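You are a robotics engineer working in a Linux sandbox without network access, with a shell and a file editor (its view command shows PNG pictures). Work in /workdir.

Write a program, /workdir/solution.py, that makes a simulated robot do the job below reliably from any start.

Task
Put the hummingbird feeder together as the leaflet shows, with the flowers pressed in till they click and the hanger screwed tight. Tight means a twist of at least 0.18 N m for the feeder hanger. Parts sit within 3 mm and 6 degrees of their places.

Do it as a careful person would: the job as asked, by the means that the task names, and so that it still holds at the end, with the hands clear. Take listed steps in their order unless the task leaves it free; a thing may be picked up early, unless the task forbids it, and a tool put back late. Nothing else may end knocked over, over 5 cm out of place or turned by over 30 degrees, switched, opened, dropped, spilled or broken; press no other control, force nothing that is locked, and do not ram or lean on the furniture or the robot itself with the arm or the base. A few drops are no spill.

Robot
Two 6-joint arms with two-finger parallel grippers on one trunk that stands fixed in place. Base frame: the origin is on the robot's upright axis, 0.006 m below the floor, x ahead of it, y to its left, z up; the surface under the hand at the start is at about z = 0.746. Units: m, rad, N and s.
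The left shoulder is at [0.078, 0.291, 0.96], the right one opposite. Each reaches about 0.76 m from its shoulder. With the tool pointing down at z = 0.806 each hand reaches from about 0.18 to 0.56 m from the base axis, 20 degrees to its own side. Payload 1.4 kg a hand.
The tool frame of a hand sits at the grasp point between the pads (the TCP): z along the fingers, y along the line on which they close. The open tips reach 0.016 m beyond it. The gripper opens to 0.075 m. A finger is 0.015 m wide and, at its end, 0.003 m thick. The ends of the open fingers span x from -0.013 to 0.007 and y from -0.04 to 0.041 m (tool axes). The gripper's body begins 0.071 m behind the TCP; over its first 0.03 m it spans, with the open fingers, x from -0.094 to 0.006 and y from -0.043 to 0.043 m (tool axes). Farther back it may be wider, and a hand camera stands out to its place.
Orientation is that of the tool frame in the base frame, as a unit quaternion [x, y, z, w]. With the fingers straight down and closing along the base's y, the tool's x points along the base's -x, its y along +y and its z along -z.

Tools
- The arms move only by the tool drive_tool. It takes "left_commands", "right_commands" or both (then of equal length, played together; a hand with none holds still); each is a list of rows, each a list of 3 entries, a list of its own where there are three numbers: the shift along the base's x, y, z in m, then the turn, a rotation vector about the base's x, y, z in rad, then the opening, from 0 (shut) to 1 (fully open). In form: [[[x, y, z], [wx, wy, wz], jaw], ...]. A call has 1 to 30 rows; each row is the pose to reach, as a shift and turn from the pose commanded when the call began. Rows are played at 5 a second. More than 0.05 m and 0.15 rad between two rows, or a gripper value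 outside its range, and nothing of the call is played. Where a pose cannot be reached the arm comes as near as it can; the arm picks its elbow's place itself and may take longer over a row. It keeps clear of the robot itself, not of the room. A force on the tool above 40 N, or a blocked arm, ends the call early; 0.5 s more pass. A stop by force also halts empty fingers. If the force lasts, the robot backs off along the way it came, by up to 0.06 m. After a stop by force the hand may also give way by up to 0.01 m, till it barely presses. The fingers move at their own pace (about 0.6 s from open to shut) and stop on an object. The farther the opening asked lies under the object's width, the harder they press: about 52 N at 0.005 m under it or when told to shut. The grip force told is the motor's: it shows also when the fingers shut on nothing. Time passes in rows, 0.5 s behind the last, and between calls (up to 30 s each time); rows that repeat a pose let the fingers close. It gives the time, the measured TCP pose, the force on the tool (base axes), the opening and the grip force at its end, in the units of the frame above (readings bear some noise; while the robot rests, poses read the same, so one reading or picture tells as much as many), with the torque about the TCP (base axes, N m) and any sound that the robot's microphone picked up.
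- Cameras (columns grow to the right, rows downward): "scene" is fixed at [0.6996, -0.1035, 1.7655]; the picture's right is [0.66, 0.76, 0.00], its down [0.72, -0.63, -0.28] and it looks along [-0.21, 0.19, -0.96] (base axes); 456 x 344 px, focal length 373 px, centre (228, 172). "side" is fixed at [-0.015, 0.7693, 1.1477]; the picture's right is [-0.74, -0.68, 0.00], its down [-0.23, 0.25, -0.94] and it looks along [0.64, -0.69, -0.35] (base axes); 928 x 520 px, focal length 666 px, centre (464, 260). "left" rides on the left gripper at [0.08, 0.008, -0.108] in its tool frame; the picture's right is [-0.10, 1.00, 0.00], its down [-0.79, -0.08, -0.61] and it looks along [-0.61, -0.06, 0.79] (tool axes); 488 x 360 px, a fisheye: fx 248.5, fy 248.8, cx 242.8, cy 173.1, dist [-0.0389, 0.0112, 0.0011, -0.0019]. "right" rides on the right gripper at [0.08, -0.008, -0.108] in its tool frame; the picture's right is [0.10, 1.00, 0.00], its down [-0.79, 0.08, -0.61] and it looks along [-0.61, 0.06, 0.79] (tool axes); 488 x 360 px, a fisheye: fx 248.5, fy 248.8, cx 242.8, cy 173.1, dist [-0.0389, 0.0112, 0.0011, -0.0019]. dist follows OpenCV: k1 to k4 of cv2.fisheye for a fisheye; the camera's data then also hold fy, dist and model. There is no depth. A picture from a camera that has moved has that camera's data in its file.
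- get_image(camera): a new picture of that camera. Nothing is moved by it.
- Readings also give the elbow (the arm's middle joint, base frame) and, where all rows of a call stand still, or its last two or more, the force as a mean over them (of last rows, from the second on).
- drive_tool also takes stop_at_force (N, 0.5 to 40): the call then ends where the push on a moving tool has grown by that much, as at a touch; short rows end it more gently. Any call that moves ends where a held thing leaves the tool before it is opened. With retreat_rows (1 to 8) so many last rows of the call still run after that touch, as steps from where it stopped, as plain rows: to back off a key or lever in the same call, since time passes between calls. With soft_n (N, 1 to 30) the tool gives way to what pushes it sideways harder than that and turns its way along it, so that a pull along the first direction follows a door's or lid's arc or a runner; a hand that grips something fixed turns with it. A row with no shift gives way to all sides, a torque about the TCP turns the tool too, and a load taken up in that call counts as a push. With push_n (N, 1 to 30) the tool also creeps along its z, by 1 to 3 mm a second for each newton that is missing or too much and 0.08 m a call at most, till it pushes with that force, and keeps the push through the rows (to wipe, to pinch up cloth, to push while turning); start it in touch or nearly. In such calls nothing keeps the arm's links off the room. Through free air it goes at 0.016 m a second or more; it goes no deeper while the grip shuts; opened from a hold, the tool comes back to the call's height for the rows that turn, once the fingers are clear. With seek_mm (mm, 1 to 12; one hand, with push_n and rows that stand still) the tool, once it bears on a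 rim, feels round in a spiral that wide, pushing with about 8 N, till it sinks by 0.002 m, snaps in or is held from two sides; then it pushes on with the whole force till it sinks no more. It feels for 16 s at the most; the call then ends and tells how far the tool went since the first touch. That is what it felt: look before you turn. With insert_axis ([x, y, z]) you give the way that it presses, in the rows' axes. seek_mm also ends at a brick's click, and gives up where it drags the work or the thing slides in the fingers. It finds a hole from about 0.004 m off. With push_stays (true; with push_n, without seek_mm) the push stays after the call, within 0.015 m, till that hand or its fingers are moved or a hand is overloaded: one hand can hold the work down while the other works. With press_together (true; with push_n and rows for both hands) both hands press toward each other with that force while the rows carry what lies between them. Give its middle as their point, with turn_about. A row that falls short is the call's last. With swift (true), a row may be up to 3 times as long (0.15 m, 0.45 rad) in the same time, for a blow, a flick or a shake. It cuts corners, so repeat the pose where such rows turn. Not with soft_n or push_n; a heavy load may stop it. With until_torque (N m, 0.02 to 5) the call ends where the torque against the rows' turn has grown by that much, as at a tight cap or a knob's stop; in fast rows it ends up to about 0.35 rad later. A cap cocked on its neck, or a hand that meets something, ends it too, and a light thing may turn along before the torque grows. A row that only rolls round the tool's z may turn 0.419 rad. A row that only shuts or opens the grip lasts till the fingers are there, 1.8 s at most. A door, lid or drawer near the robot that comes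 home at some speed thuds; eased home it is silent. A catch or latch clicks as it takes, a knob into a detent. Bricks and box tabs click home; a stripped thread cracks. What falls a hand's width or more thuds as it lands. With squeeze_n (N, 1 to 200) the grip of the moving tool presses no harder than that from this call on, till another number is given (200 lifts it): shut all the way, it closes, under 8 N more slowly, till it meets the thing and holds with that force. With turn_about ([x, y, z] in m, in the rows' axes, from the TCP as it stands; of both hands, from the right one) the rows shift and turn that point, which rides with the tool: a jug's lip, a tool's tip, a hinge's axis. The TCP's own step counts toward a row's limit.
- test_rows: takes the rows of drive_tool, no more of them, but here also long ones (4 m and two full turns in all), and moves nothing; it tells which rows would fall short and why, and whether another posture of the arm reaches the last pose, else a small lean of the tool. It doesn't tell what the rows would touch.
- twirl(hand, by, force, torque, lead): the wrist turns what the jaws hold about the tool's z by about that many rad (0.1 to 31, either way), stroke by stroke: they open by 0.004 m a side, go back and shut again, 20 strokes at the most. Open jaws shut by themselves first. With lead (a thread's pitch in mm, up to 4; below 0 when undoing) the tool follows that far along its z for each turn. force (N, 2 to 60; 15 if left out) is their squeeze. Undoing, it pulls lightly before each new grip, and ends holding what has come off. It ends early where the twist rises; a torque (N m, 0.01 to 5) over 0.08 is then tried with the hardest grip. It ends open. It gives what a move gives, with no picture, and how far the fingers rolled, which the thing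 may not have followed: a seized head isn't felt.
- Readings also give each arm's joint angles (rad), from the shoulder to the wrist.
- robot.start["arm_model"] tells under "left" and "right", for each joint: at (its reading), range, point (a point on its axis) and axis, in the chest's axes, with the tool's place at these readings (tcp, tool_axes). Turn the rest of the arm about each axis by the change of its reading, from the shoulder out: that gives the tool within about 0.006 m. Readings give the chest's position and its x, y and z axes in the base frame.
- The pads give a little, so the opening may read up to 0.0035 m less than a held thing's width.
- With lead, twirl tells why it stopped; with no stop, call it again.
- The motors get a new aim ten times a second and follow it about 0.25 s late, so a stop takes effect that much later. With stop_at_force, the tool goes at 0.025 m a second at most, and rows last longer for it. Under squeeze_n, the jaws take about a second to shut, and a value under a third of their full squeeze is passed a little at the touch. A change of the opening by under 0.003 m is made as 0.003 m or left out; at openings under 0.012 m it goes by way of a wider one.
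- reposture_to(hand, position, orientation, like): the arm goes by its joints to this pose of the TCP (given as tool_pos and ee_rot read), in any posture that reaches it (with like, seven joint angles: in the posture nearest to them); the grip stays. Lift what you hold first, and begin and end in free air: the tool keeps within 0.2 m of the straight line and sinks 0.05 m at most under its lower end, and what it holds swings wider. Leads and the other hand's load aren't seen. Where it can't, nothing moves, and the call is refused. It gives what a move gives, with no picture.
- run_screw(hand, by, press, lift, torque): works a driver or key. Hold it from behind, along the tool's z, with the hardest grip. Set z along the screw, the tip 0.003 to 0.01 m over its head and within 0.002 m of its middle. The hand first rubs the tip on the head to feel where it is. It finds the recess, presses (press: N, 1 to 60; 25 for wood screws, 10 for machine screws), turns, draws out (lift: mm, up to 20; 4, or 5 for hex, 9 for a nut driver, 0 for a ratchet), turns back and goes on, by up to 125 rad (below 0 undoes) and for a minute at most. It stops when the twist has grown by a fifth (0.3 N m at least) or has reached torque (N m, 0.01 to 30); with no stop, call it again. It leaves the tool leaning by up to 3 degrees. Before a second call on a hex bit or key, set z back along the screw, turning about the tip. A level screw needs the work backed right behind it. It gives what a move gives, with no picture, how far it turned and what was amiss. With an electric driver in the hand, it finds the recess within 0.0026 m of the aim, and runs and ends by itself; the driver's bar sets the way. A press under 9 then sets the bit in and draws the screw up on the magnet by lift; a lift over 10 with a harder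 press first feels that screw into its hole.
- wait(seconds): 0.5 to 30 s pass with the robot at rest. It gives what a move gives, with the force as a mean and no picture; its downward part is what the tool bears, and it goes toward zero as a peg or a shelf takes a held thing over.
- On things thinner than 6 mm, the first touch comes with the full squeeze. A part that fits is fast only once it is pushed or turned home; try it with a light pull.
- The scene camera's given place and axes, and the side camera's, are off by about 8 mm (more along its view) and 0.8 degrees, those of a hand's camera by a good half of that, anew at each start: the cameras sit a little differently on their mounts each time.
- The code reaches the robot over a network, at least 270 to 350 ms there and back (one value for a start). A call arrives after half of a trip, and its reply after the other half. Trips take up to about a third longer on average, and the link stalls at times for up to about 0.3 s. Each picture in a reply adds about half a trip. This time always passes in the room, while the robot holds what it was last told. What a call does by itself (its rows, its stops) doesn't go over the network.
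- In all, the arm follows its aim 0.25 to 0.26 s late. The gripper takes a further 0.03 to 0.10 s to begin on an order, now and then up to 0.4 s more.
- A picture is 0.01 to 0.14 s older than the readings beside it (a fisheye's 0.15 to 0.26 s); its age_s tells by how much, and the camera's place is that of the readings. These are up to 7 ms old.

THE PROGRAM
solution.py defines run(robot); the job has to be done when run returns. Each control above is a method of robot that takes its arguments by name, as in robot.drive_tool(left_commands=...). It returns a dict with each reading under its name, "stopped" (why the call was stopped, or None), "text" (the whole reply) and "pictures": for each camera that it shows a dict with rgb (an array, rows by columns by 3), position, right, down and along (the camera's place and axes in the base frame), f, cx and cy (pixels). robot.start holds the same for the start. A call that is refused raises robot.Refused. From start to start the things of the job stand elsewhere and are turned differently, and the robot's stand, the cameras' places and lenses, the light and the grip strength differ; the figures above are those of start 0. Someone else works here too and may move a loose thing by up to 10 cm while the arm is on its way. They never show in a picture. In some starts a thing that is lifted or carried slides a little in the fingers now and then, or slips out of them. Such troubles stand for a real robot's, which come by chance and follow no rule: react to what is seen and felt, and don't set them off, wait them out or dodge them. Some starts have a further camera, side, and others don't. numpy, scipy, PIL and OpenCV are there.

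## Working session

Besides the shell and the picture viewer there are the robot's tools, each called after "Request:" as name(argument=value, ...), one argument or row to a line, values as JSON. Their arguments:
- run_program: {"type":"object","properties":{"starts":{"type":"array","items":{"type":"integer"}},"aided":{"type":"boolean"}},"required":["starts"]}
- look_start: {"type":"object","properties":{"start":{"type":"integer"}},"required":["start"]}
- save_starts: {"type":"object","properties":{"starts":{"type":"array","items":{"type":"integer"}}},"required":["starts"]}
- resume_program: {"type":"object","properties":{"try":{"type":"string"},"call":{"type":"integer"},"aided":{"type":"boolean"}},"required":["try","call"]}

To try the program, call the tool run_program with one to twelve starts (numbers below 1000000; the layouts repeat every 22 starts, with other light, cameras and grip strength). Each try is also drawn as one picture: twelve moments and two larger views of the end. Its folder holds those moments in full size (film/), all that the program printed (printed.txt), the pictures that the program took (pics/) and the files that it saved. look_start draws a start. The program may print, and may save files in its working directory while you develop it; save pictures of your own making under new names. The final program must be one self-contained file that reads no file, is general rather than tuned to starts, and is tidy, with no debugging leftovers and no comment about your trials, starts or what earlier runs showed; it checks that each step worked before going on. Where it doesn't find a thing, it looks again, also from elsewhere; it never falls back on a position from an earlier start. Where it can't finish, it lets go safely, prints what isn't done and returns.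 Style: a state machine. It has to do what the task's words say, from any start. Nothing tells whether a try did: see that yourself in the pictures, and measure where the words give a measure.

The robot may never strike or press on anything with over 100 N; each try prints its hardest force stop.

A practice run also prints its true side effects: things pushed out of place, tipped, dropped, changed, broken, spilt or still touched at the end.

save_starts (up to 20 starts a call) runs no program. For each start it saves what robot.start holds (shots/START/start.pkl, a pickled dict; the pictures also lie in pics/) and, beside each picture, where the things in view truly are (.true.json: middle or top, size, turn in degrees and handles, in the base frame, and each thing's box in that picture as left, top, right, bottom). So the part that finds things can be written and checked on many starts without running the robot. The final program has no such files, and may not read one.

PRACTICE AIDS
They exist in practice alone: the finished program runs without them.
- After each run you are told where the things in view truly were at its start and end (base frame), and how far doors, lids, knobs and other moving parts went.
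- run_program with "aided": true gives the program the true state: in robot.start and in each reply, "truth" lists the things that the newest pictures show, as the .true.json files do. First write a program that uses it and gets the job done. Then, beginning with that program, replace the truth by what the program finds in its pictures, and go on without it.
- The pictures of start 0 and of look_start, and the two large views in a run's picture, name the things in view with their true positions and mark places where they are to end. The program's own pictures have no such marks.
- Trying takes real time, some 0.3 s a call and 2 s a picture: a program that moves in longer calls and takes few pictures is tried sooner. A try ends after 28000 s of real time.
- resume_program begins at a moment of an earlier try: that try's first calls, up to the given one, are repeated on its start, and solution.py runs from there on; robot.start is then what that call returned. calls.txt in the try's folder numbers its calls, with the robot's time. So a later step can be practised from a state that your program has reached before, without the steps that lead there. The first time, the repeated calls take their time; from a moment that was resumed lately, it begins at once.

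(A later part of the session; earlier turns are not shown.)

```bash
cd /workdir; cat src/i_job.py
```

```text
# ---------------------------------------------------------------------------
# The state machine
# ---------------------------------------------------------------------------
class State(Enum):
    SURVEY = "survey"            # find the large things and calibrate the arms on them
    SEARCH = "search"            # inspect unexplained colour; sweep the table for what is missing
    CHOOSE = "choose"            # take the leaflet's next step
    APPROACH = "approach"        # plan a grasp and look at the part from just above it
    GRASP = "grasp"
    CARRY = "carry"              # to the feeder, or to a free spot for a better grasp
    SET_DOWN = "set_down"
    INSERT = "insert"            # over the rod, into a port or onto the stud
    VERIFY = "verify"            # see that the part sits in its place
    PRESS = "press"              # a flower, till it clicks
    SCREW = "screw"              # the hanger, by one stroke
    CHECK = "check"              # look the finished feeder over
    RECOVER = "recover"
    GIVE_UP = "give_up"
    DONE = "done"


# Heights (mm) over its seat: where a part is lined up, and where it is felt for on its way down.
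DESCENTS = {COVER: (63, 52, 39, -1), FLOWER: (15.5, 5), GUARD: (32, 21, 8, -1), HANGER: (16, 5)}
# Shifts of the aim (mm, ahead and aside) for one try after another at a hole.
NUDGES = [(0, 0), (0, 0), (0, 0), (1.5, 0), (-1.5, 0), (0, 1.5), (0, -1.5), (3, 0), (-3, 0)]
# Places that together cover the table: arm, bearing (degrees, outward) and distance.
SWEEP = [(hand, *place) for hand in HANDS for place in
         ((-35, 0.3), (-35, 0.55), (-10, 0.62), (-5, 0.42), (15, 0.6), (10, 0.22), (35, 0.45), (70, 0.32))]
TIGHT = 0.25                     # N m, with a margin over the 0.18 that is asked
MAX_SETBACKS, MAX_STEPS = 25, 500


class Job(Rig):
    """Each state is a method that does one step, checks it and returns the next state."""

    def __init__(self, robot):
        super().__init__(robot)
        self.arms = list(self.world.arms.values())
        self.arm, self.part = self.arms[0], None         # the arm at work, and the part that it works on
        self.pick = self.goal = None                     # the holds in which that is taken and let go
        self.planned, self.proper = None, True           # the pose that the pick is for; False: a mere pinch
        self.dish_place = None                           # where the dish is being moved to
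        self.clues, self.inspected, self.swept = [], [], 0
        self.screwed, self.twists = 0.0, [0.0]           # how far the hanger has turned, and against what
        self.setbacks = 0

    def run(self):
        state = State.SURVEY
        for _ in range(MAX_STEPS):
            if state is State.DONE:
                return
            try:
                state = getattr(self, state.value)()
            except Setback as setback:
                print(f"{state.value}: {setback}")
                self.setbacks += 1
                state = State.RECOVER if self.setbacks < MAX_SETBACKS else State.GIVE_UP
        self.give_up()

    @property
    def dish(self):
        return self.world.one(DISH)

    @property
    def holding(self):
        return self.part in self.world.parts and self.part.holder is self.arm

    def unfinished(self):
        """The shapes that are not all home yet, in the leaflet's order."""
        return [shape for shape in SEATS if sum(part.done for part in self.world.all(shape)) < COUNTS[shape]]

    def jostled(self, shift, turn):
        """Allows for the feeder having slid (mm) and turned (degrees) under a touch."""
        self.world.loosen(self.dish, spread_of([shift, shift, 0], [0, 0, turn]))
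        for cover in (part for part in self.world.all(COVER) if part.holder is self.dish):
            self.world.loosen(cover, spread_of([0.2, 0.2, 0], [0, 0, turn]))

    # -- finding the parts ---------------------------------------------------
    def survey(self):
        world = self.world
        self.scout("scene")
        for arm in sorted(self.arms, key=lambda arm: -arm.side * arm.tool[1, 3]):
            self.park(arm)
        self.clues = self.scout("scene").clues()
        for arm in self.arms:
            marks = [world.middle(part) for part in world.parts if part.shape in (DISH, COVER, RACK)]
            marks = sorted(marks, key=arm.kinematics.distance) or [np.array([0.45, 0.15 * arm.side, world.table])]
            for opening in (45 * MM, FULL_OPENING):
                self.open(arm, opening)
                world.see_fingers(self.picture(arm.name))
            for mark, distance, swing in zip((marks[:2] * 3), (0.32, 0.26, 0.22), (0, -0.3, 0.4)):
                scout = self.view(mark, [arm], distance, swing * arm.side)
                if scout:
                    world.see_fingers(scout.picture)
        return State.SEARCH

    def fresh(self, clues, inspected):
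        """The clues that have not been inspected and that no known part accounts for."""
        small = [part for part in self.world.parts if part.shape.extent < 0.05]
        return [clue for clue in clues if all(norm((clue - place)[:2]) > 0.02 for place in inspected)
                and all(norm((clue - self.world.middle(part))[:2]) > part.shape.extent + 6 * MM for part in small)]

    def inspect(self, clue):
        """Looks at a clue, and from other sides too while it stays unexplained."""
        self.inspected.append(clue)
        for swing in (0, 0.9, -0.9):
            scout = self.view(clue, self.arms, 0.19, swing)
            if not scout or all(norm((other - clue)[:2]) > 0.05 for other in self.fresh(scout.clues(), [])):
                break

    def search(self):
        world = self.world
        self.clues = sorted(self.fresh(self.clues, self.inspected), key=lambda clue: norm(clue - self.arm.tool[:3, 3]))
        if self.clues and world.missing():
            self.inspect(self.clues[0])
            return State.SEARCH
        stuck = any(all(part.done for part in world.all(shape)) for shape in [DISH] + self.unfinished()[:1])
        if self.swept < len(SWEEP) * (2 if stuck else bool(world.missing() and not world.footprints)):
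            if self.swept % 8 == 0:
                for arm in self.arms:
                    self.park(arm)
                self.clues, self.inspected = self.scout("scene").clues(), []
            hand, bearing, distance = SWEEP[self.swept % len(SWEEP)]
            arm, self.swept = world.arms[hand], self.swept + 1
            place = arm.kinematics.base + distance * rot(EZ * bearing * DEG * arm.side)[:, 0]
            scout = self.view(np.r_[place[:2], world.table], [arm], 0.28)
            self.clues += scout.clues() if scout else []
            world.fallen.update(shape for shape in world.missing() if shape in SEATS)
            return State.SEARCH
        if stuck:
            return State.GIVE_UP
        if not world.footprints:
            for part in world.parts:
                margin = box((-104, 104), (-170, 170), (0,)) if part.shape is RACK else part.shape.hulls[0].corners
                world.footprints += list(apply(world.pose(part), margin)[:, :2])
        self.swept = 0
        return State.CHOOSE

    # -- choosing what to do -------------------------------------------------
    def choose(self):
        world = self.world
        if not self.unfinished():
            return State.CHECK
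        self.clues = self.fresh(self.scout("scene").clues(), self.inspected)
        parts = [part for part in world.all(self.unfinished()[0]) if not part.done]
        if self.clues or not parts:
            return State.SEARCH
        self.part = min(parts, key=lambda part: (
            part.holder is None, part.failures // 3, world.rests(part),
            world.reach(world.middle(part)) + 0.1 * tilt_of(world.pose(part))))
        if self.part.holder is not None:
            return State.VERIFY
        unladen = world.rests(self.part) and not any(hanger.holder for hanger in world.all(HANGER))
        self.dish_place = self.better_dish_place() if unladen and self.dish.failures < 4 else None
        if self.dish_place is not None:
            self.part = self.dish
        return State.APPROACH

    def better_dish_place(self):
        """A free place where the feeder is much easier to work on, or None."""
        world, relief = self.world, Relief(self.world, self.dish)
        places = np.vstack([world.middle(self.dish)[:2], world.table_places()])
        room, reach = relief.room(places), world.reach(places)
        cost = over(reach, 0.39, 0.03) + over(0.31, reach, 0.03) + over(0.15, room, 0.035)
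        cost[1:][room[1:] < 0.11] = np.inf
        for part in (part for part in world.parts if part.shape in SEATS and not part.done):
            ways = [over(arm.kinematics.distance(places), 0.42, 0.12) for arm in self.arms
                    if arm.kinematics.distance(world.middle(part)) < 0.62]
            cost += np.min([np.full(len(places), 2.0)] + ways, 0)
            near = norm(places - world.middle(part)[:2], axis=1) < DISH.radius + part.shape.extent + 0.06
            cost += 4 * max(part.failures - 1, 0) * near
        return places[cost.argmin()] if cost.min() < cost[0] - (3 if COVER in self.unfinished() else 6) else None

    def planner(self):
        """A planner for the part that knows the holds in which it can reach its goal."""
        world, shape = self.world, self.part.shape
        planner = Planner(world, self.part)
        if shape is DISH:
            planner.add_goals(planner.holds(DISH.resting(self.dish_place, world.table, 0)))
            return planner
        for holder, point in world.seats(shape):
            at = pose(apply(world.pose(holder), point))
            if shape is HANGER:          # upright, with room for a half turn clockwise
                for arm in self.arms:
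                    yaws = arm.kinematics.bearing(at[:3, 3]) + np.array([90, 45, 0, -45, -90]) * DEG
                    holds = [hold for hold in planner.holds(at, yaws, [0.0]) if hold.arm is arm]
                    planner.add_goals([holds[0].dearer(holds[2].cost)] if len(holds) == len(yaws) else [])
            else:                        # tipped forward, so that the camera sees under the part
                holds = planner.holds(at, pitches=np.arange(0, 46, 5) * DEG)
                solids, gap = world.solids([self.part]), apply(at, circle(7, DESCENTS[shape][0] - 2, 8))
                for hold in holds:
                    blind = hidden_by(solids, (hold.tool @ hold.arm.mount)[:3, 3], gap).any()
                    planner.add_goals([hold.dearer(((hold.pitch - 20 * DEG) / (18 * DEG))**2 + 3 * blind)])
        return planner

    # -- moving a part -------------------------------------------------------
    def approach(self):
        world, part, planner = self.world, self.part, self.planner()
        self.pick, self.proper = planner.best_pick(), True
        if part is not self.dish and (self.pick is None or self.pick.cost > 5):
            pinch = planner.best_haul()
            if pinch and (self.pick is None or pinch.cost < self.pick.cost - 1):
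                self.pick, self.proper = pinch, False
        if self.pick is None:
            raise Setback(f"no way to take up the {part.shape.name}")
        self.arm, self.planned = self.pick.arm, world.pose(part)
        self.servos[self.arm].opening = min(self.pick.opening + 14 * MM, FULL_OPENING)
        self.travel(self.arm, moved(self.pick.tool, EZ * HOVER))
        scout = self.scout(self.arm.name)
        if part not in world.parts or not scout.support(part):
            self.lose(part)
            raise Setback(f"the {part.shape.name} is not where it was")
        change = step_to(self.planned, world.pose(part))
        if (norm(change[:3]) > 6 * MM or angle_between(self.planned[:3, 2], world.pose(part)[:3, 2]) > 10 * DEG
                or not self.clear(self.grasp_pose(), self.pick.opening)):
            return State.APPROACH
        return State.GRASP

    def clear(self, tool, opening):
        return Relief(self.world, 0, self.part).clearance(tool[None], gripper_at(opening).points)[0] > 0

    def lose(self, part):
        """Forgets a part's place, and has the search begin there."""
        self.clues, self.inspected = [np.r_[self.world.middle(part)[:2], self.world.table + 0.015]], []
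        if part.shape is not DISH:
            self.world.remove(part)
            self.world.fallen.add(part.shape)

    def grasp_pose(self):
        """The planned grasp, carried over to where the part is now seen."""
        now, lever = self.world.pose(self.part), EZ * self.pick.grip.height
        turn = turn_onto(self.planned[:3, 2], now[:3, 2])[2] if abs(now[2, 2]) < 0.7 and self.proper else 0.0
        return self.pick._replace(point=self.pick.point + apply(now, lever) - apply(self.planned, lever),
                                  yaw=self.pick.yaw + turn).tool

    def grasp(self):
        world, part, arm = self.world, self.part, self.arm
        self.servos[arm].opening = self.pick.opening
        for height, tolerance in ((16 * MM, 2.5 * MM), (0, 1.2 * MM)):
            for _ in range(3):
                self.settle(arm, moved(self.grasp_pose(), EZ * height), tolerance, 4)
                seen = self.look(arm, part)[part].support > 0.4
                miss = step_to(arm.tool, moved(self.grasp_pose(), EZ * height))[:3]
                if not seen or norm(miss) < 2 * tolerance:
                    break
            if not seen or norm(miss) > 3 * tolerance:
                raise Setback(f"the {part.shape.name} is not between the fingers")
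        self.shut(arm)
        if not self.grips(part.shape):
            raise Setback(f"the fingers missed the {part.shape.name}")
        self.take(part)
        self.rise(arm, 0.03)
        self.look(arm, part)
        self.goal = None
        return State.CARRY if self.proper else State.SET_DOWN

    def grips(self, shape):
        """Whether the fingers' opening fits this shape."""
        return 0.35 * GRIPS[shape].width < self.arm.width < GRIPS[shape].width + (3 if self.proper else 8) * MM

    def take(self, part):
        """The shut fingers have centred the part between them."""
        self.world.attach(part, self.arm)
        self.world.loosen(part, spread_of([0.8, 1.5, 0.8], [1.5, 1.5, 1.5], self.arm.tool[:3, :3]))
        if part.shape is FLOWER:
            part.spin_known = False
            self.world.loosen(part, spread_of([0] * 3, [2, 2, 10], self.world.pose(part)[:3, :3]))

    def carry(self):
        local = self.part.local
        slid = wrap(np.arctan2(-local[0, 2], -local[2, 2]) - self.pick.pitch + self.pick.tilt)
        held = self.pick._replace(pitch=self.pick.pitch + slid * (abs(slid) > 6 * DEG))
        self.goal, final = self.planner().best_release(held)
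        if self.goal is None:
            raise Setback(f"no place for the {self.part.shape.name} as it is held")
        return State.INSERT if final and self.part is not self.dish else State.SET_DOWN

    def plumb(self, hold):
        """The pose of the part in the hand when it has the hold's tilt and place."""
        at = hold.tool @ self.part.local
        at = pose(axes=rot(turn_onto(at[:3, 2], -tool_axes(hold.yaw, hold.tilt)[:, 2])) @ at[:3, :3])
        return moved(at, hold.point - at[:3, 2] * hold.grip.height)

    def watch(self):
        """Scouts from over the goal; the part in the hand may have slid on the way."""
        world, part, arm = self.world, self.part, self.arm
        world.loosen(part, spread_of([0.7, 0.3, 0.7], [1, 3, 1], arm.tool[:3, :3]))
        scout = self.scout(arm.name)
        if not scout.support(part):
            self.look(arm, part)
        if not self.grips(part.shape):
            raise Setback(f"the {part.shape.name} has left the fingers")
        return scout

    def set_down(self):
        world, part, arm = self.world, self.part, self.arm
        height = self.pick.point[2] - apply(self.pick.tool, self.load_points(arm))[:, 2].min()
        hold = self.goal or Planner(world, part).best_drop(self.pick, height + 2 * MM, np.inf)
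        if hold is None:
            raise Setback(f"no free place for the {part.shape.name}")

        def tool(height):
            at = self.plumb(hold) @ inv(part.local) if self.goal else hold.tool
            return moved(at, EZ * (world.table + height - apply(at, self.load_points(arm))[:, 2].min()))

        self.travel(arm, tool(0.03))
        self.watch()
        if self.headroom(arm, tool(0)) < -6 * MM:
            raise Setback("the place to set down is taken")
        self.glide(arm, tool(5 * MM))
        self.glide(arm, tool(0), 0.003, free=False)
        world.attach(part, None)
        self.open(arm, hold.opening)
        self.rise(arm, HOVER)
        at = world.pose(part)
        foot, fall = apply(at, part.shape.points), part.shape.rest_near(at) - tilt_of(at)
        world.put_down(part, turned(at, unit(cross(EZ, at[:3, 2])) * fall, foot[foot[:, 2].argmin()]), 4)
        if not self.scout(arm.name).support(part) and part in world.parts:
            self.view(world.middle(part), self.arms)
        return State.CHOOSE

    # -- putting the feeder together -----------------------------------------
    def insert(self):
        world, part, arm, hold = self.world, self.part, self.arm, self.goal
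        seat = min(world.seats(part.shape), key=lambda seat: norm(apply(world.pose(seat[0]), seat[1]) - hold.point))
        if part.shape is COVER:          # a port over a spoke, as in the leaflet
            spin = inv(world.pose(self.dish)) @ self.plumb(hold)
            hold = hold._replace(yaw=hold.yaw - wrap(np.arctan2(spin[1, 0], spin[0, 0]), 18 * DEG))
        (top, *depths), lead = DESCENTS[part.shape], np.zeros(3)

        def tool(height, shift=0.0):
            place = apply(world.pose(seat[0]), seat[1]) + EZ * height * MM + shift
            return pose(place, self.plumb(hold)[:3, :3]) @ inv(part.local)

        def sinks_to(height, shift):
            self.glide(arm, tool(height, shift), 0.003 if height > 0 else 0.008, free=False)
            return step_to(tool(height), arm.tool)[2] / MM + (0.4 * arm.force[2] if height > 0 else -1) < 3

        self.travel(arm, tool(top + 20))
        scout = self.watch()
        if not any(scout.support(thing) for thing in world.parts if thing is self.dish or thing.rides_on(self.dish)):
            raise Setback("the feeder is not where it was")
        if norm((tool(0)[:3, 3] - hold.tool[:3, 3])[:2]) > 0.025:
            return State.CARRY
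        for tries in (1, 2):
            self.settle(arm, tool(top), 1 * MM, tries)
            self.look(arm, part, self.dish)
        for nudge in np.multiply(NUDGES, MM) @ rot(-EZ * hold.yaw)[:2]:
            self.settle(arm, tool(top, lead + nudge), 1 * MM, 3)
            if all(sinks_to(height, lead + nudge) for height in depths):
                break
            self.jostled(1.5, 1.5)
            world.loosen(part, spread_of([0.5] * 3, [1, 3, 1], arm.tool[:3, :3]))
            picture = self.look(arm, part, self.dish)[part].picture
            foot, hole = world.pose(part)[:3, 3], apply(world.pose(seat[0]), seat[1])
            if part.shape is FLOWER:     # it stands on the cover, which tells how far off it is
                foot = picture.on_level(picture.pixels(foot), hole[2] - SEATS[FLOWER])
            lead = np.clip(lead + 0.6 * (hole + nudge - foot) * [1, 1, 0], -4 * MM, 4 * MM)
            self.glide(arm, moved(arm.tool, EZ * step_to(arm.tool, tool(top + 3))[2]))
        else:
            raise Setback(f"the {part.shape.name} does not go in")
        self.jostled(2, 2)
        if part.shape is HANGER:
            self.screwed, self.twists = 0.0, [0.0]
            return State.SCREW
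        world.put_in(part, seat, 1.5)
        self.open(arm, hold.opening)
        self.rise(arm, 0.025 if part.shape is FLOWER else HOVER)
        return State.VERIFY

    def seated(self, part, fits):
        """Whether the part has been seen in its place on the feeder."""
        height = SEATS[part.shape] + (PORTS[0, 2] if part.shape is FLOWER else 0)
        return (part in fits and fits[part].good and tilt_of(part.local) < 5 * DEG
                and abs(part.local[2, 3] - height) < (4 if part.shape is HANGER and not part.done else 2.5) * MM)

    def verify(self):
        world, part = self.world, self.part
        fits = self.look(self.arm, self.dish)
        for swing in (0, 0.8):
            if not self.seated(part, fits):
                scout = self.view(world.middle(part), self.arms, 0.17, swing)
                fits = scout.fits if scout else fits
        if not self.seated(part, fits):
            self.lose(part)
            raise Setback(f"the {part.shape.name} is not in its place")
        part.done = part.shape in (COVER, GUARD) or part.clicked
        return State.CHOOSE if part.done else State.PRESS if part.shape is FLOWER else State.SCREW

    def press(self):
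        world, flower = self.world, self.part
        holds = Planner(world, flower).holds(world.pose(flower), pitches=np.arange(15, 46, 5) * DEG)
        if not holds:
            raise Setback("no way to press the flower")
        hold = min(holds, key=lambda hold: hold.cost + hold.pitch
                   + norm(step_to(hold.arm.tool, hold.tool) * [9, 9, 9, 1, 1, 1]))
        arm = self.arm = hold.arm

        def tool(height):            # the edge of the shut fingertips over the flower's middle
            top = apply(world.pose(flower), EZ * FLOWER.height) + EZ * height
            return pose(top, hold.tool[:3, :3]) @ pose(np.array([-6, 0, -16]) * MM)

        self.servos[arm].opening = 0.0
        self.travel(arm, tool(0.022))
        self.settle(arm, tool(8 * MM), 1.5 * MM)
        self.glide(arm, tool(-1 * MM), 0.003, free=False)
        for push in (7, 11, 15, 20, 25, 29):
            self.bear_down(arm, push)
            flower.clicked = "snap" in " ".join(self.sounds).split("pop")[-1]
            if flower.clicked:
                break
        self.bear_down(arm, 0)
        self.sounds.clear()
        self.rise(arm, 0.03)
        self.open(arm, 60 * MM)
        self.jostled(3, 4)
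        world.loosen(flower, spread_of([0.3, 0.3, 1], [1, 1, 3]))
        flower.presses += 1
        if not self.seated(flower, self.look(arm, self.dish)):
            return State.VERIFY
        if not flower.clicked and flower.presses < 3:
            raise Setback("the flower has not clicked")
        flower.done = True
        return State.CHOOSE

    def screw(self):
        world, hanger = self.world, self.part
        arm = self.arm = hanger.holder if self.holding else min(
            self.arms, key=lambda arm: arm.kinematics.distance(world.middle(self.dish)) - 0.1 * (arm is self.arm))
        bearing, seat = arm.kinematics.bearing(world.middle(self.dish)), (self.dish, EZ * SEATS[HANGER])

        def tool(angle):
            proud = max(3 * MM - self.screwed / (2 * np.pi) * MM, 0)
            point = apply(world.pose(self.dish), seat[1] + EZ * (proud + GRIPS[HANGER].height))
            return Hold(point, bearing + angle * DEG, 0.0, 0.0, GRIPS[HANGER]).tool

        def turn(start, end, push, offset=np.eye(4)):
            angles = np.linspace(start, end, int(abs(end - start) / 7) + 2)[1:]
            path = [arm.kinematics.solve(arm.reading_for(tool(angle) @ offset))[0] for angle in angles]
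            self.follow(arm, path + path[-1:], push, free=False)

        if not self.holding:
            self.servos[arm].opening = 44 * MM
            if norm(step_to(arm.tool, tool(90)) * [1, 1, 1, 0.05, 0.05, 0.05]) > 0.015:
                self.travel(arm, moved(tool(90), EZ * 0.08))
                self.look(arm, self.dish)
            self.settle(arm, tool(90), 1.5 * MM)
            self.shut(arm)
            if not self.grips(HANGER):
                raise Setback("the fingers missed the hanger")
        grip = inv(arm.tool) @ world.pose(hanger)
        offset = pose(-apply(grip, EZ * GRIPS[HANGER].height) * [1, 0, 0])
        world.put_in(hanger, seat, 1.5)

        # Once the thread has caught, a firm push keeps the dish from turning along.
        angle, push = 90, 9 if self.screwed < 2.5 * np.pi else 28 if self.screwed < 8.5 * np.pi else 33
        self.bear_down(arm, push)
        while angle > -90 and not hanger.done:
            step = min(60 if push < 20 else 30 if self.twists[-1] < TIGHT / 2 else 12, angle + 90)
            turn(angle, angle - step, push, offset)
            angle, self.screwed = angle - step, self.screwed + step * DEG
            self.twists.append(arm.moment[2])
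            hanger.done = sum(twist > TIGHT for twist in self.twists[-4:]) >= 2
        self.bear_down(arm, 0)
        self.open(arm, 44 * MM)
        self.jostled(4, 10)
        self.dish.spin_known &= max(self.twists) < TIGHT / 2
        if hanger.done:
            self.rise(arm, 0.09)
            return State.CHOOSE
        if self.screwed > 16 * np.pi:
            raise Setback("the hanger does not come tight")
        turn(angle, 90, 0)
        self.look(arm, self.dish)
        return State.SCREW

    def check(self):
        world = self.world
        unseen = [part for part in world.parts if part.done]
        for swing in (0, 0.9, -0.9):
            scout = self.view(world.middle(self.dish), self.arms, 0.22, swing) if unseen else None
            unseen = [part for part in unseen if not (scout and self.seated(part, scout.fits))]
        for part in unseen:
            part.done = False
        if unseen:
            raise Setback("not seen in place: " + ", ".join(part.shape.name for part in unseen))
        for arm in self.arms:
            self.park(arm)
        silent = sum(not flower.clicked for flower in world.all(FLOWER))
        print(f"Not done: no click was heard from {silent} of the flowers" if silent else "The feeder is put together.")
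        return State.DONE

    # -- when things go wrong ------------------------------------------------
    def lift_clear(self):
        headroom = self.headroom(self.arm, self.arm.tool)
        if headroom < 0.02:
            self.rise(self.arm, min(0.03 - headroom, 0.1))

    def recover(self):
        world, part, arm = self.world, self.part, self.arm
        if part is None:
            return State.SEARCH
        part.failures += 1
        self.jostled(2, 2)
        self.bear_down(arm, 0)
        if self.holding and self.grips(part.shape):
            self.lift_clear()
            self.scout("scene")
            self.goal = None
            return State.SET_DOWN
        if self.holding:
            if part is self.dish:
                world.put_down(part, DISH.resting(world.middle(part), world.table, 0, rotvec(world.pose(part))[2]), 10)
            self.lose(part)
        self.open(arm, max(arm.width, GRIPS[part.shape].width + 12 * MM))
        self.lift_clear()
        if part in world.parts:
            scout = self.view(world.middle(part), self.arms, swing=0.5 * (-1)**part.failures)
            if scout and part.holder is None and not scout.support(part):
                self.lose(part)
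        elif self.clues:
            scout = self.view(self.clues.pop(), [arm], 0.24)
            self.clues = scout.clues() if scout else []
        return State.SEARCH

    def give_up(self):
        """Lowers what is held till it rests on something, lets go and clears the hands."""
        arm = self.arm
        try:
            if self.holding:
                self.glide(arm, moved(arm.tool, -EZ * max(self.headroom(arm, arm.tool), 0)), free=False)
                self.world.attach(self.part, None)
            self.open(arm, arm.width + 15 * MM)
            self.lift_clear()
            for arm in self.arms:
                self.park(arm)
        except Setback as setback:
            print(f"give_up: {setback}")
        print("Not done: " + ", ".join(shape.name for shape in self.unfinished()))
        return State.DONE


def run(robot):
    Job(robot).run()
```

```bash
cd /workdir; cat src/a_geometry.py src/b_picture.py
```

```text
from collections import namedtuple
from enum import Enum
from functools import cached_property, lru_cache, partial
from itertools import islice, product

import cv2
import numpy as np
from scipy.spatial import ConvexHull
from scipy.spatial.transform import Rotation

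# ---------------------------------------------------------------------------
# Poses (4 x 4 matrices, base frame unless the name says otherwise)
# ---------------------------------------------------------------------------
MM = 1e-3
DEG = np.pi / 180
EX, EY, EZ = np.eye(3)
HANDS = ("left", "right")
OTHER = {"left": "right", "right": "left"}
norm = np.linalg.norm


def unit(v):
    v = np.asarray(v, float)
    return v / np.maximum(np.sqrt((v * v).sum(-1, keepdims=True)), 1e-12)


def cross(a, b):
    return a[..., [1, 2, 0]] * b[..., [2, 0, 1]] - a[..., [2, 0, 1]] * b[..., [1, 2, 0]]


def skew(v):
    return np.array([[0, -v[2], v[1]], [v[2], 0, -v[0]], [-v[1], v[0], 0]], float)


def rot(v):
    """Rotation matrix of a rotation vector."""
    angle = norm(v)
    if angle < 1e-12:
        return np.eye(3)
    k = skew(v) / angle
    return np.eye(3) + np.sin(angle) * k + (1 - np.cos(angle)) * k @ k


def rotvec(matrix):
    return Rotation.from_matrix(matrix[:3, :3]).as_rotvec()


def pose(position=(0, 0, 0), axes=None):
    out = np.eye(4)
    out[:3, 3] = position
    if axes is not None:
        out[:3, :3] = axes
    return out


def inv(t):
    return pose(-t[:3, :3].T @ t[:3, 3], t[:3, :3].T)


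def apply(t, points):
    return np.asarray(points, float) @ t[:3, :3].T + t[:3, 3]


def moved(t, step):
    """The pose shifted by step[:3] and, if given, turned about its origin by step[3:]."""
    step = np.asarray(step, float)
    return pose(t[:3, 3] + step[:3], rot(step[3:]) @ t[:3, :3] if len(step) > 3 else t[:3, :3])


def step_to(a, b):
    """The step for which moved(a, step) is b."""
    return np.r_[b[:3, 3] - a[:3, 3], rotvec(b[:3, :3] @ a[:3, :3].T)]


def turned(t, turn, centre):
    """The pose turned about a point."""
    r = rot(turn)
    return pose(centre - r @ centre, r) @ t


def turn_onto(a, b):
    """Shortest rotation vector that takes direction a to direction b."""
    a, b = unit(a), unit(b)
    axis = cross(a, b)
    if norm(axis) < 1e-9 and a @ b < 0:
        return np.pi * unit(cross(a, EX if abs(a[0]) < 0.9 else EY))
    return unit(axis) * np.arctan2(norm(axis), a @ b)


def angle_between(a, b):
    return norm(turn_onto(a, b))


def tilt_of(t):
    return np.arccos(np.clip(t[2, 2], -1, 1))


def wrap(angle, period=2 * np.pi):
    return (angle + period / 2) % period - period / 2


@lru_cache(maxsize=4096)
def tool_axes(yaw, pitch, roll=0.0):
    """Fingers down, tipped forward by pitch (the camera goes under), heading along yaw."""
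    return rot(EZ * yaw) @ rot(-EY * pitch) @ np.diag([-1.0, 1.0, -1.0]) @ rot(EZ * roll)


# ---------------------------------------------------------------------------
# Arm kinematics
# ---------------------------------------------------------------------------
class Kinematics:
    """Forward and closed-form inverse kinematics of one arm."""

    USED = [0, 1, 3, 4, 5, 6]
    ZERO = np.array([0, 0, np.pi / 2, 0, np.pi / 2, 0])    # upper arm up, the rest straight ahead

    def __init__(self, start, hand):
        model = start["arm_model"][hand]
        chest = np.array(start["chest position"], float)
        self.range = np.array(model["range"])[self.USED]
        self.zero = np.array(model["at"])[self.USED]
        self.points = np.array(model["point"])[self.USED] + chest
        self.axes = unit(np.array(model["axis"])[self.USED])
        axes = Rotation.from_matrix(np.array(model["tool_axes"]).T).as_matrix()
        self.tool = pose(np.array(model["tcp"]) + chest, axes)
        tool, points, axes = self.chain(self.ZERO)
        self.zero, self.points, self.axes = self.ZERO, points, np.round(axes)
        self.tool = pose(tool[:3, 3], np.round(tool[:3, :3]))
        self.base = points[0]
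        self.wrist = apply(inv(self.tool), [points[4, 0], points[3, 1], points[3, 2]])

    def chain(self, q):
        """The tool's pose, and a point on and the direction of each joint's axis."""
        r, t = np.eye(3), np.zeros(3)
        points, axes = np.empty((6, 3)), np.empty((6, 3))
        for i in range(6):
            points[i], axes[i] = r @ self.points[i] + t, r @ self.axes[i]
            r = r @ rot(self.axes[i] * (q[i] - self.zero[i]))
            t = points[i] - r @ self.points[i]
        return pose(t, r) @ self.tool, points, axes

    def jacobian(self, q):
        tool, points, axes = self.chain(q)
        return np.vstack([cross(axes, tool[:3, 3] - points).T, axes.T])

    def solve(self, tools, offsets=0.0):
        """Joint angles for (..., 4, 4) tool poses, and the least room (rad) to any limit."""
        p = self.points
        x, z = tools[..., :3, 0], tools[..., :3, 2]
        wrist = tools[..., :3, 3] + tools[..., :3, :3] @ self.wrist - [p[0, 0], p[0, 1], p[1, 2]]
        yaw = np.arctan2(wrist[..., 1], wrist[..., 0])
        ahead = np.stack([np.cos(yaw), np.sin(yaw), 0 * yaw], -1)
        aside = np.stack([-np.sin(yaw), np.cos(yaw), 0 * yaw], -1)
        pitch = np.arctan2(-z[..., 2], (z * ahead).sum(-1))
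        swing = np.arcsin(np.clip((z * aside).sum(-1), -1, 1))
        under = -ahead * np.sin(pitch)[..., None] - EZ * np.cos(pitch)[..., None]
        roll = np.arctan2((cross(under, x) * z).sum(-1), (under * x).sum(-1))
        link = p[4, 0] - p[3, 0]
        r = np.hypot(wrist[..., 0], wrist[..., 1]) - (p[1, 0] - p[0, 0]) - link * np.cos(pitch)
        h = wrist[..., 2] + link * np.sin(pitch)
        upper, fore, span = norm(p[2] - p[1]), norm(p[3] - p[2]), np.hypot(r, h)
        bend = np.arccos(np.clip((span**2 - upper**2 - fore**2) / (2 * upper * fore), -1, 1))
        lean = np.arctan2(r, h) - np.arctan2(fore * np.sin(bend), upper + fore * np.cos(bend))
        elbow = bend - np.arctan2(p[3, 0] - p[2, 0], p[3, 2] - p[2, 2])
        q = np.stack([yaw, lean, elbow, pitch - lean - elbow, swing, roll], -1)
        q = q * self.axes.sum(1) + self.ZERO - offsets
        room = np.minimum(q - self.range[:, 0], self.range[:, 1] - q).min(-1)
        return q, np.minimum(room, bend - 0.2 - 10 * np.maximum(span - upper - fore, 0))

    def bearing(self, point):
        return np.arctan2(point[1] - self.base[1], point[0] - self.base[0])

    def distance(self, point):
        return norm(np.asarray(point)[..., :2] - self.base[:2], axis=-1)


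# ---------------------------------------------------------------------------
# Pictures
# ---------------------------------------------------------------------------
RED, YELLOW, GREEN, DARK, BRIGHT = range(5)


def sample(image, px):
    """Bilinear lookup of a one-channel picture at (..., 2) pixel positions."""
    h, w = image.shape
    u, v = np.clip(px[..., 0], 0, w - 1.001), np.clip(px[..., 1], 0, h - 1.001)
    i, j = v.astype(int), u.astype(int)
    a, b = v - i, u - j
    return ((1 - a) * ((1 - b) * image[i, j] + b * image[i, j + 1])
            + a * ((1 - b) * image[i + 1, j] + b * image[i + 1, j + 1]))


def grown(mask, by):
    return cv2.dilate(mask, np.ones((2 * by + 1, 2 * by + 1), np.uint8))


class Picture:
    """A white-balanced picture with its lens model, colour scores and colour masks."""

    def __init__(self, name, data):
        self.name = name
        self.focal = np.array([data["f"], data.get("fy", data["f"])])
        self.centre = np.array([data["cx"], data["cy"]])
        self.dist = np.array(data["dist"]) if data.get("model") == "fisheye" else None
        axes = np.array([data["right"], data["down"], data["along"]]).T
        self.given = pose(data["position"], Rotation.from_matrix(axes).as_matrix())
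        self.pose = self.given
        rgb = cv2.GaussianBlur(np.asarray(data["rgb"], np.float32), (0, 0), 0.6)
        self.size = np.array(rgb.shape[1::-1])
        self.rgb = rgb / self.cast(rgb)
        r, g, b = np.moveaxis(self.rgb, -1, 0)
        level, light = self.rgb.max(-1) + 12, 60 * np.log(self.rgb.mean(-1) + 60)
        self.score = [r - g, np.minimum(r, g) - b, g - r, -light, light]
        self.mask = [(r - g > 0.36 * level) & (g - b < 0.3 * (r - b)),
                     (r - b > 0.42 * level) & (g - b > 0.42 * (r - b)) & (r > 0.95 * g),
                     (g - r > 0.16 * level) & (g - b > 0.1 * level)]

    @staticmethod
    def cast(rgb):
        """The colour of the nearly grey surfaces."""
        px = rgb[::4, ::4].reshape(-1, 3)
        px = px[(px.min(1) > 45) & (px.max(1) < 245)]
        px = px / px.mean(1, keepdims=True)
        cast = np.ones(3, np.float32)
        for spread in (0.25, 0.1, 0.05):
            near = px[np.abs(px - cast).max(1) < spread]
            if len(near) > 200:
                cast = np.median(near, 0)
        return cast

    def distort(self, angle):
        return angle * np.polyval(np.r_[self.dist[::-1], 1], angle**2)

    def project(self, points):
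        """Pixels of points given in the camera's frame."""
        xy, z = points[..., :2], points[..., 2:]
        if self.dist is None:
            return xy / np.maximum(z, 1e-3) * self.focal + self.centre
        r = np.maximum(norm(xy, axis=-1, keepdims=True), 1e-12)
        return xy / r * self.distort(np.minimum(np.arctan2(r, z), 1.5)) * self.focal + self.centre

    def rays(self, px):
        """Unit directions of pixels, in the camera's frame."""
        xy = (np.asarray(px, float) - self.centre) / self.focal
        if self.dist is None:
            return unit(np.concatenate([xy, np.ones_like(xy[..., :1])], -1))
        angle = r = norm(xy, axis=-1, keepdims=True)
        for _ in range(5):
            angle = angle + r - self.distort(angle)
        return np.concatenate([unit(xy) * np.sin(angle), np.cos(angle)], -1)

    def pixels(self, points):
        return self.project(apply(inv(self.pose), points))

    def on_level(self, px, z):
        """Where the pixels' rays meet the level plane at height z."""
        d = self.rays(px) @ self.pose[:3, :3].T
        return self.pose[:3, 3] + d * (z - self.pose[2, 3]) / np.minimum(d[..., 2:], -1e-3)

    def shows(self, px):
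        """Which pixels lie in the picture."""
        inside = ((px > 2) & (px < self.size - 3)).all(-1)
        if self.dist is not None:
            inside &= norm((px - self.centre) / self.focal, axis=-1) < 1.0
        return inside

    def edges(self, px, normals, colours, reach):
        """Offset along each outward normal to where its colour falls off, and how steeply."""
        steps = np.arange(-reach - 1, reach + 1.01, 0.5)
        lines = px[:, None] + steps[:, None] * normals[:, None]
        profile = np.zeros(lines.shape[:2])
        for colour in np.unique(colours):
            profile[colours == colour] = sample(self.score[colour], lines[colours == colour])
        fall, steps = profile[:, :-2] - profile[:, 2:], steps[1:-1]
        peaks = (fall[:, 1:-1] >= fall[:, :-2]) & (fall[:, 1:-1] >= fall[:, 2:])
        best = (fall[:, 1:-1] * peaks * (1 - 0.4 * (steps[1:-1] / reach)**2)).argmax(1)
        rows = np.arange(len(px))
        a, b, c = fall[rows, best], fall[rows, best + 1], fall[rows, best + 2]
        offset = steps[best + 1] + 0.25 * np.clip((c - a) / np.maximum(2 * b - a - c, 1e-6), -1, 1)
        return offset, b * peaks[rows, best]
```

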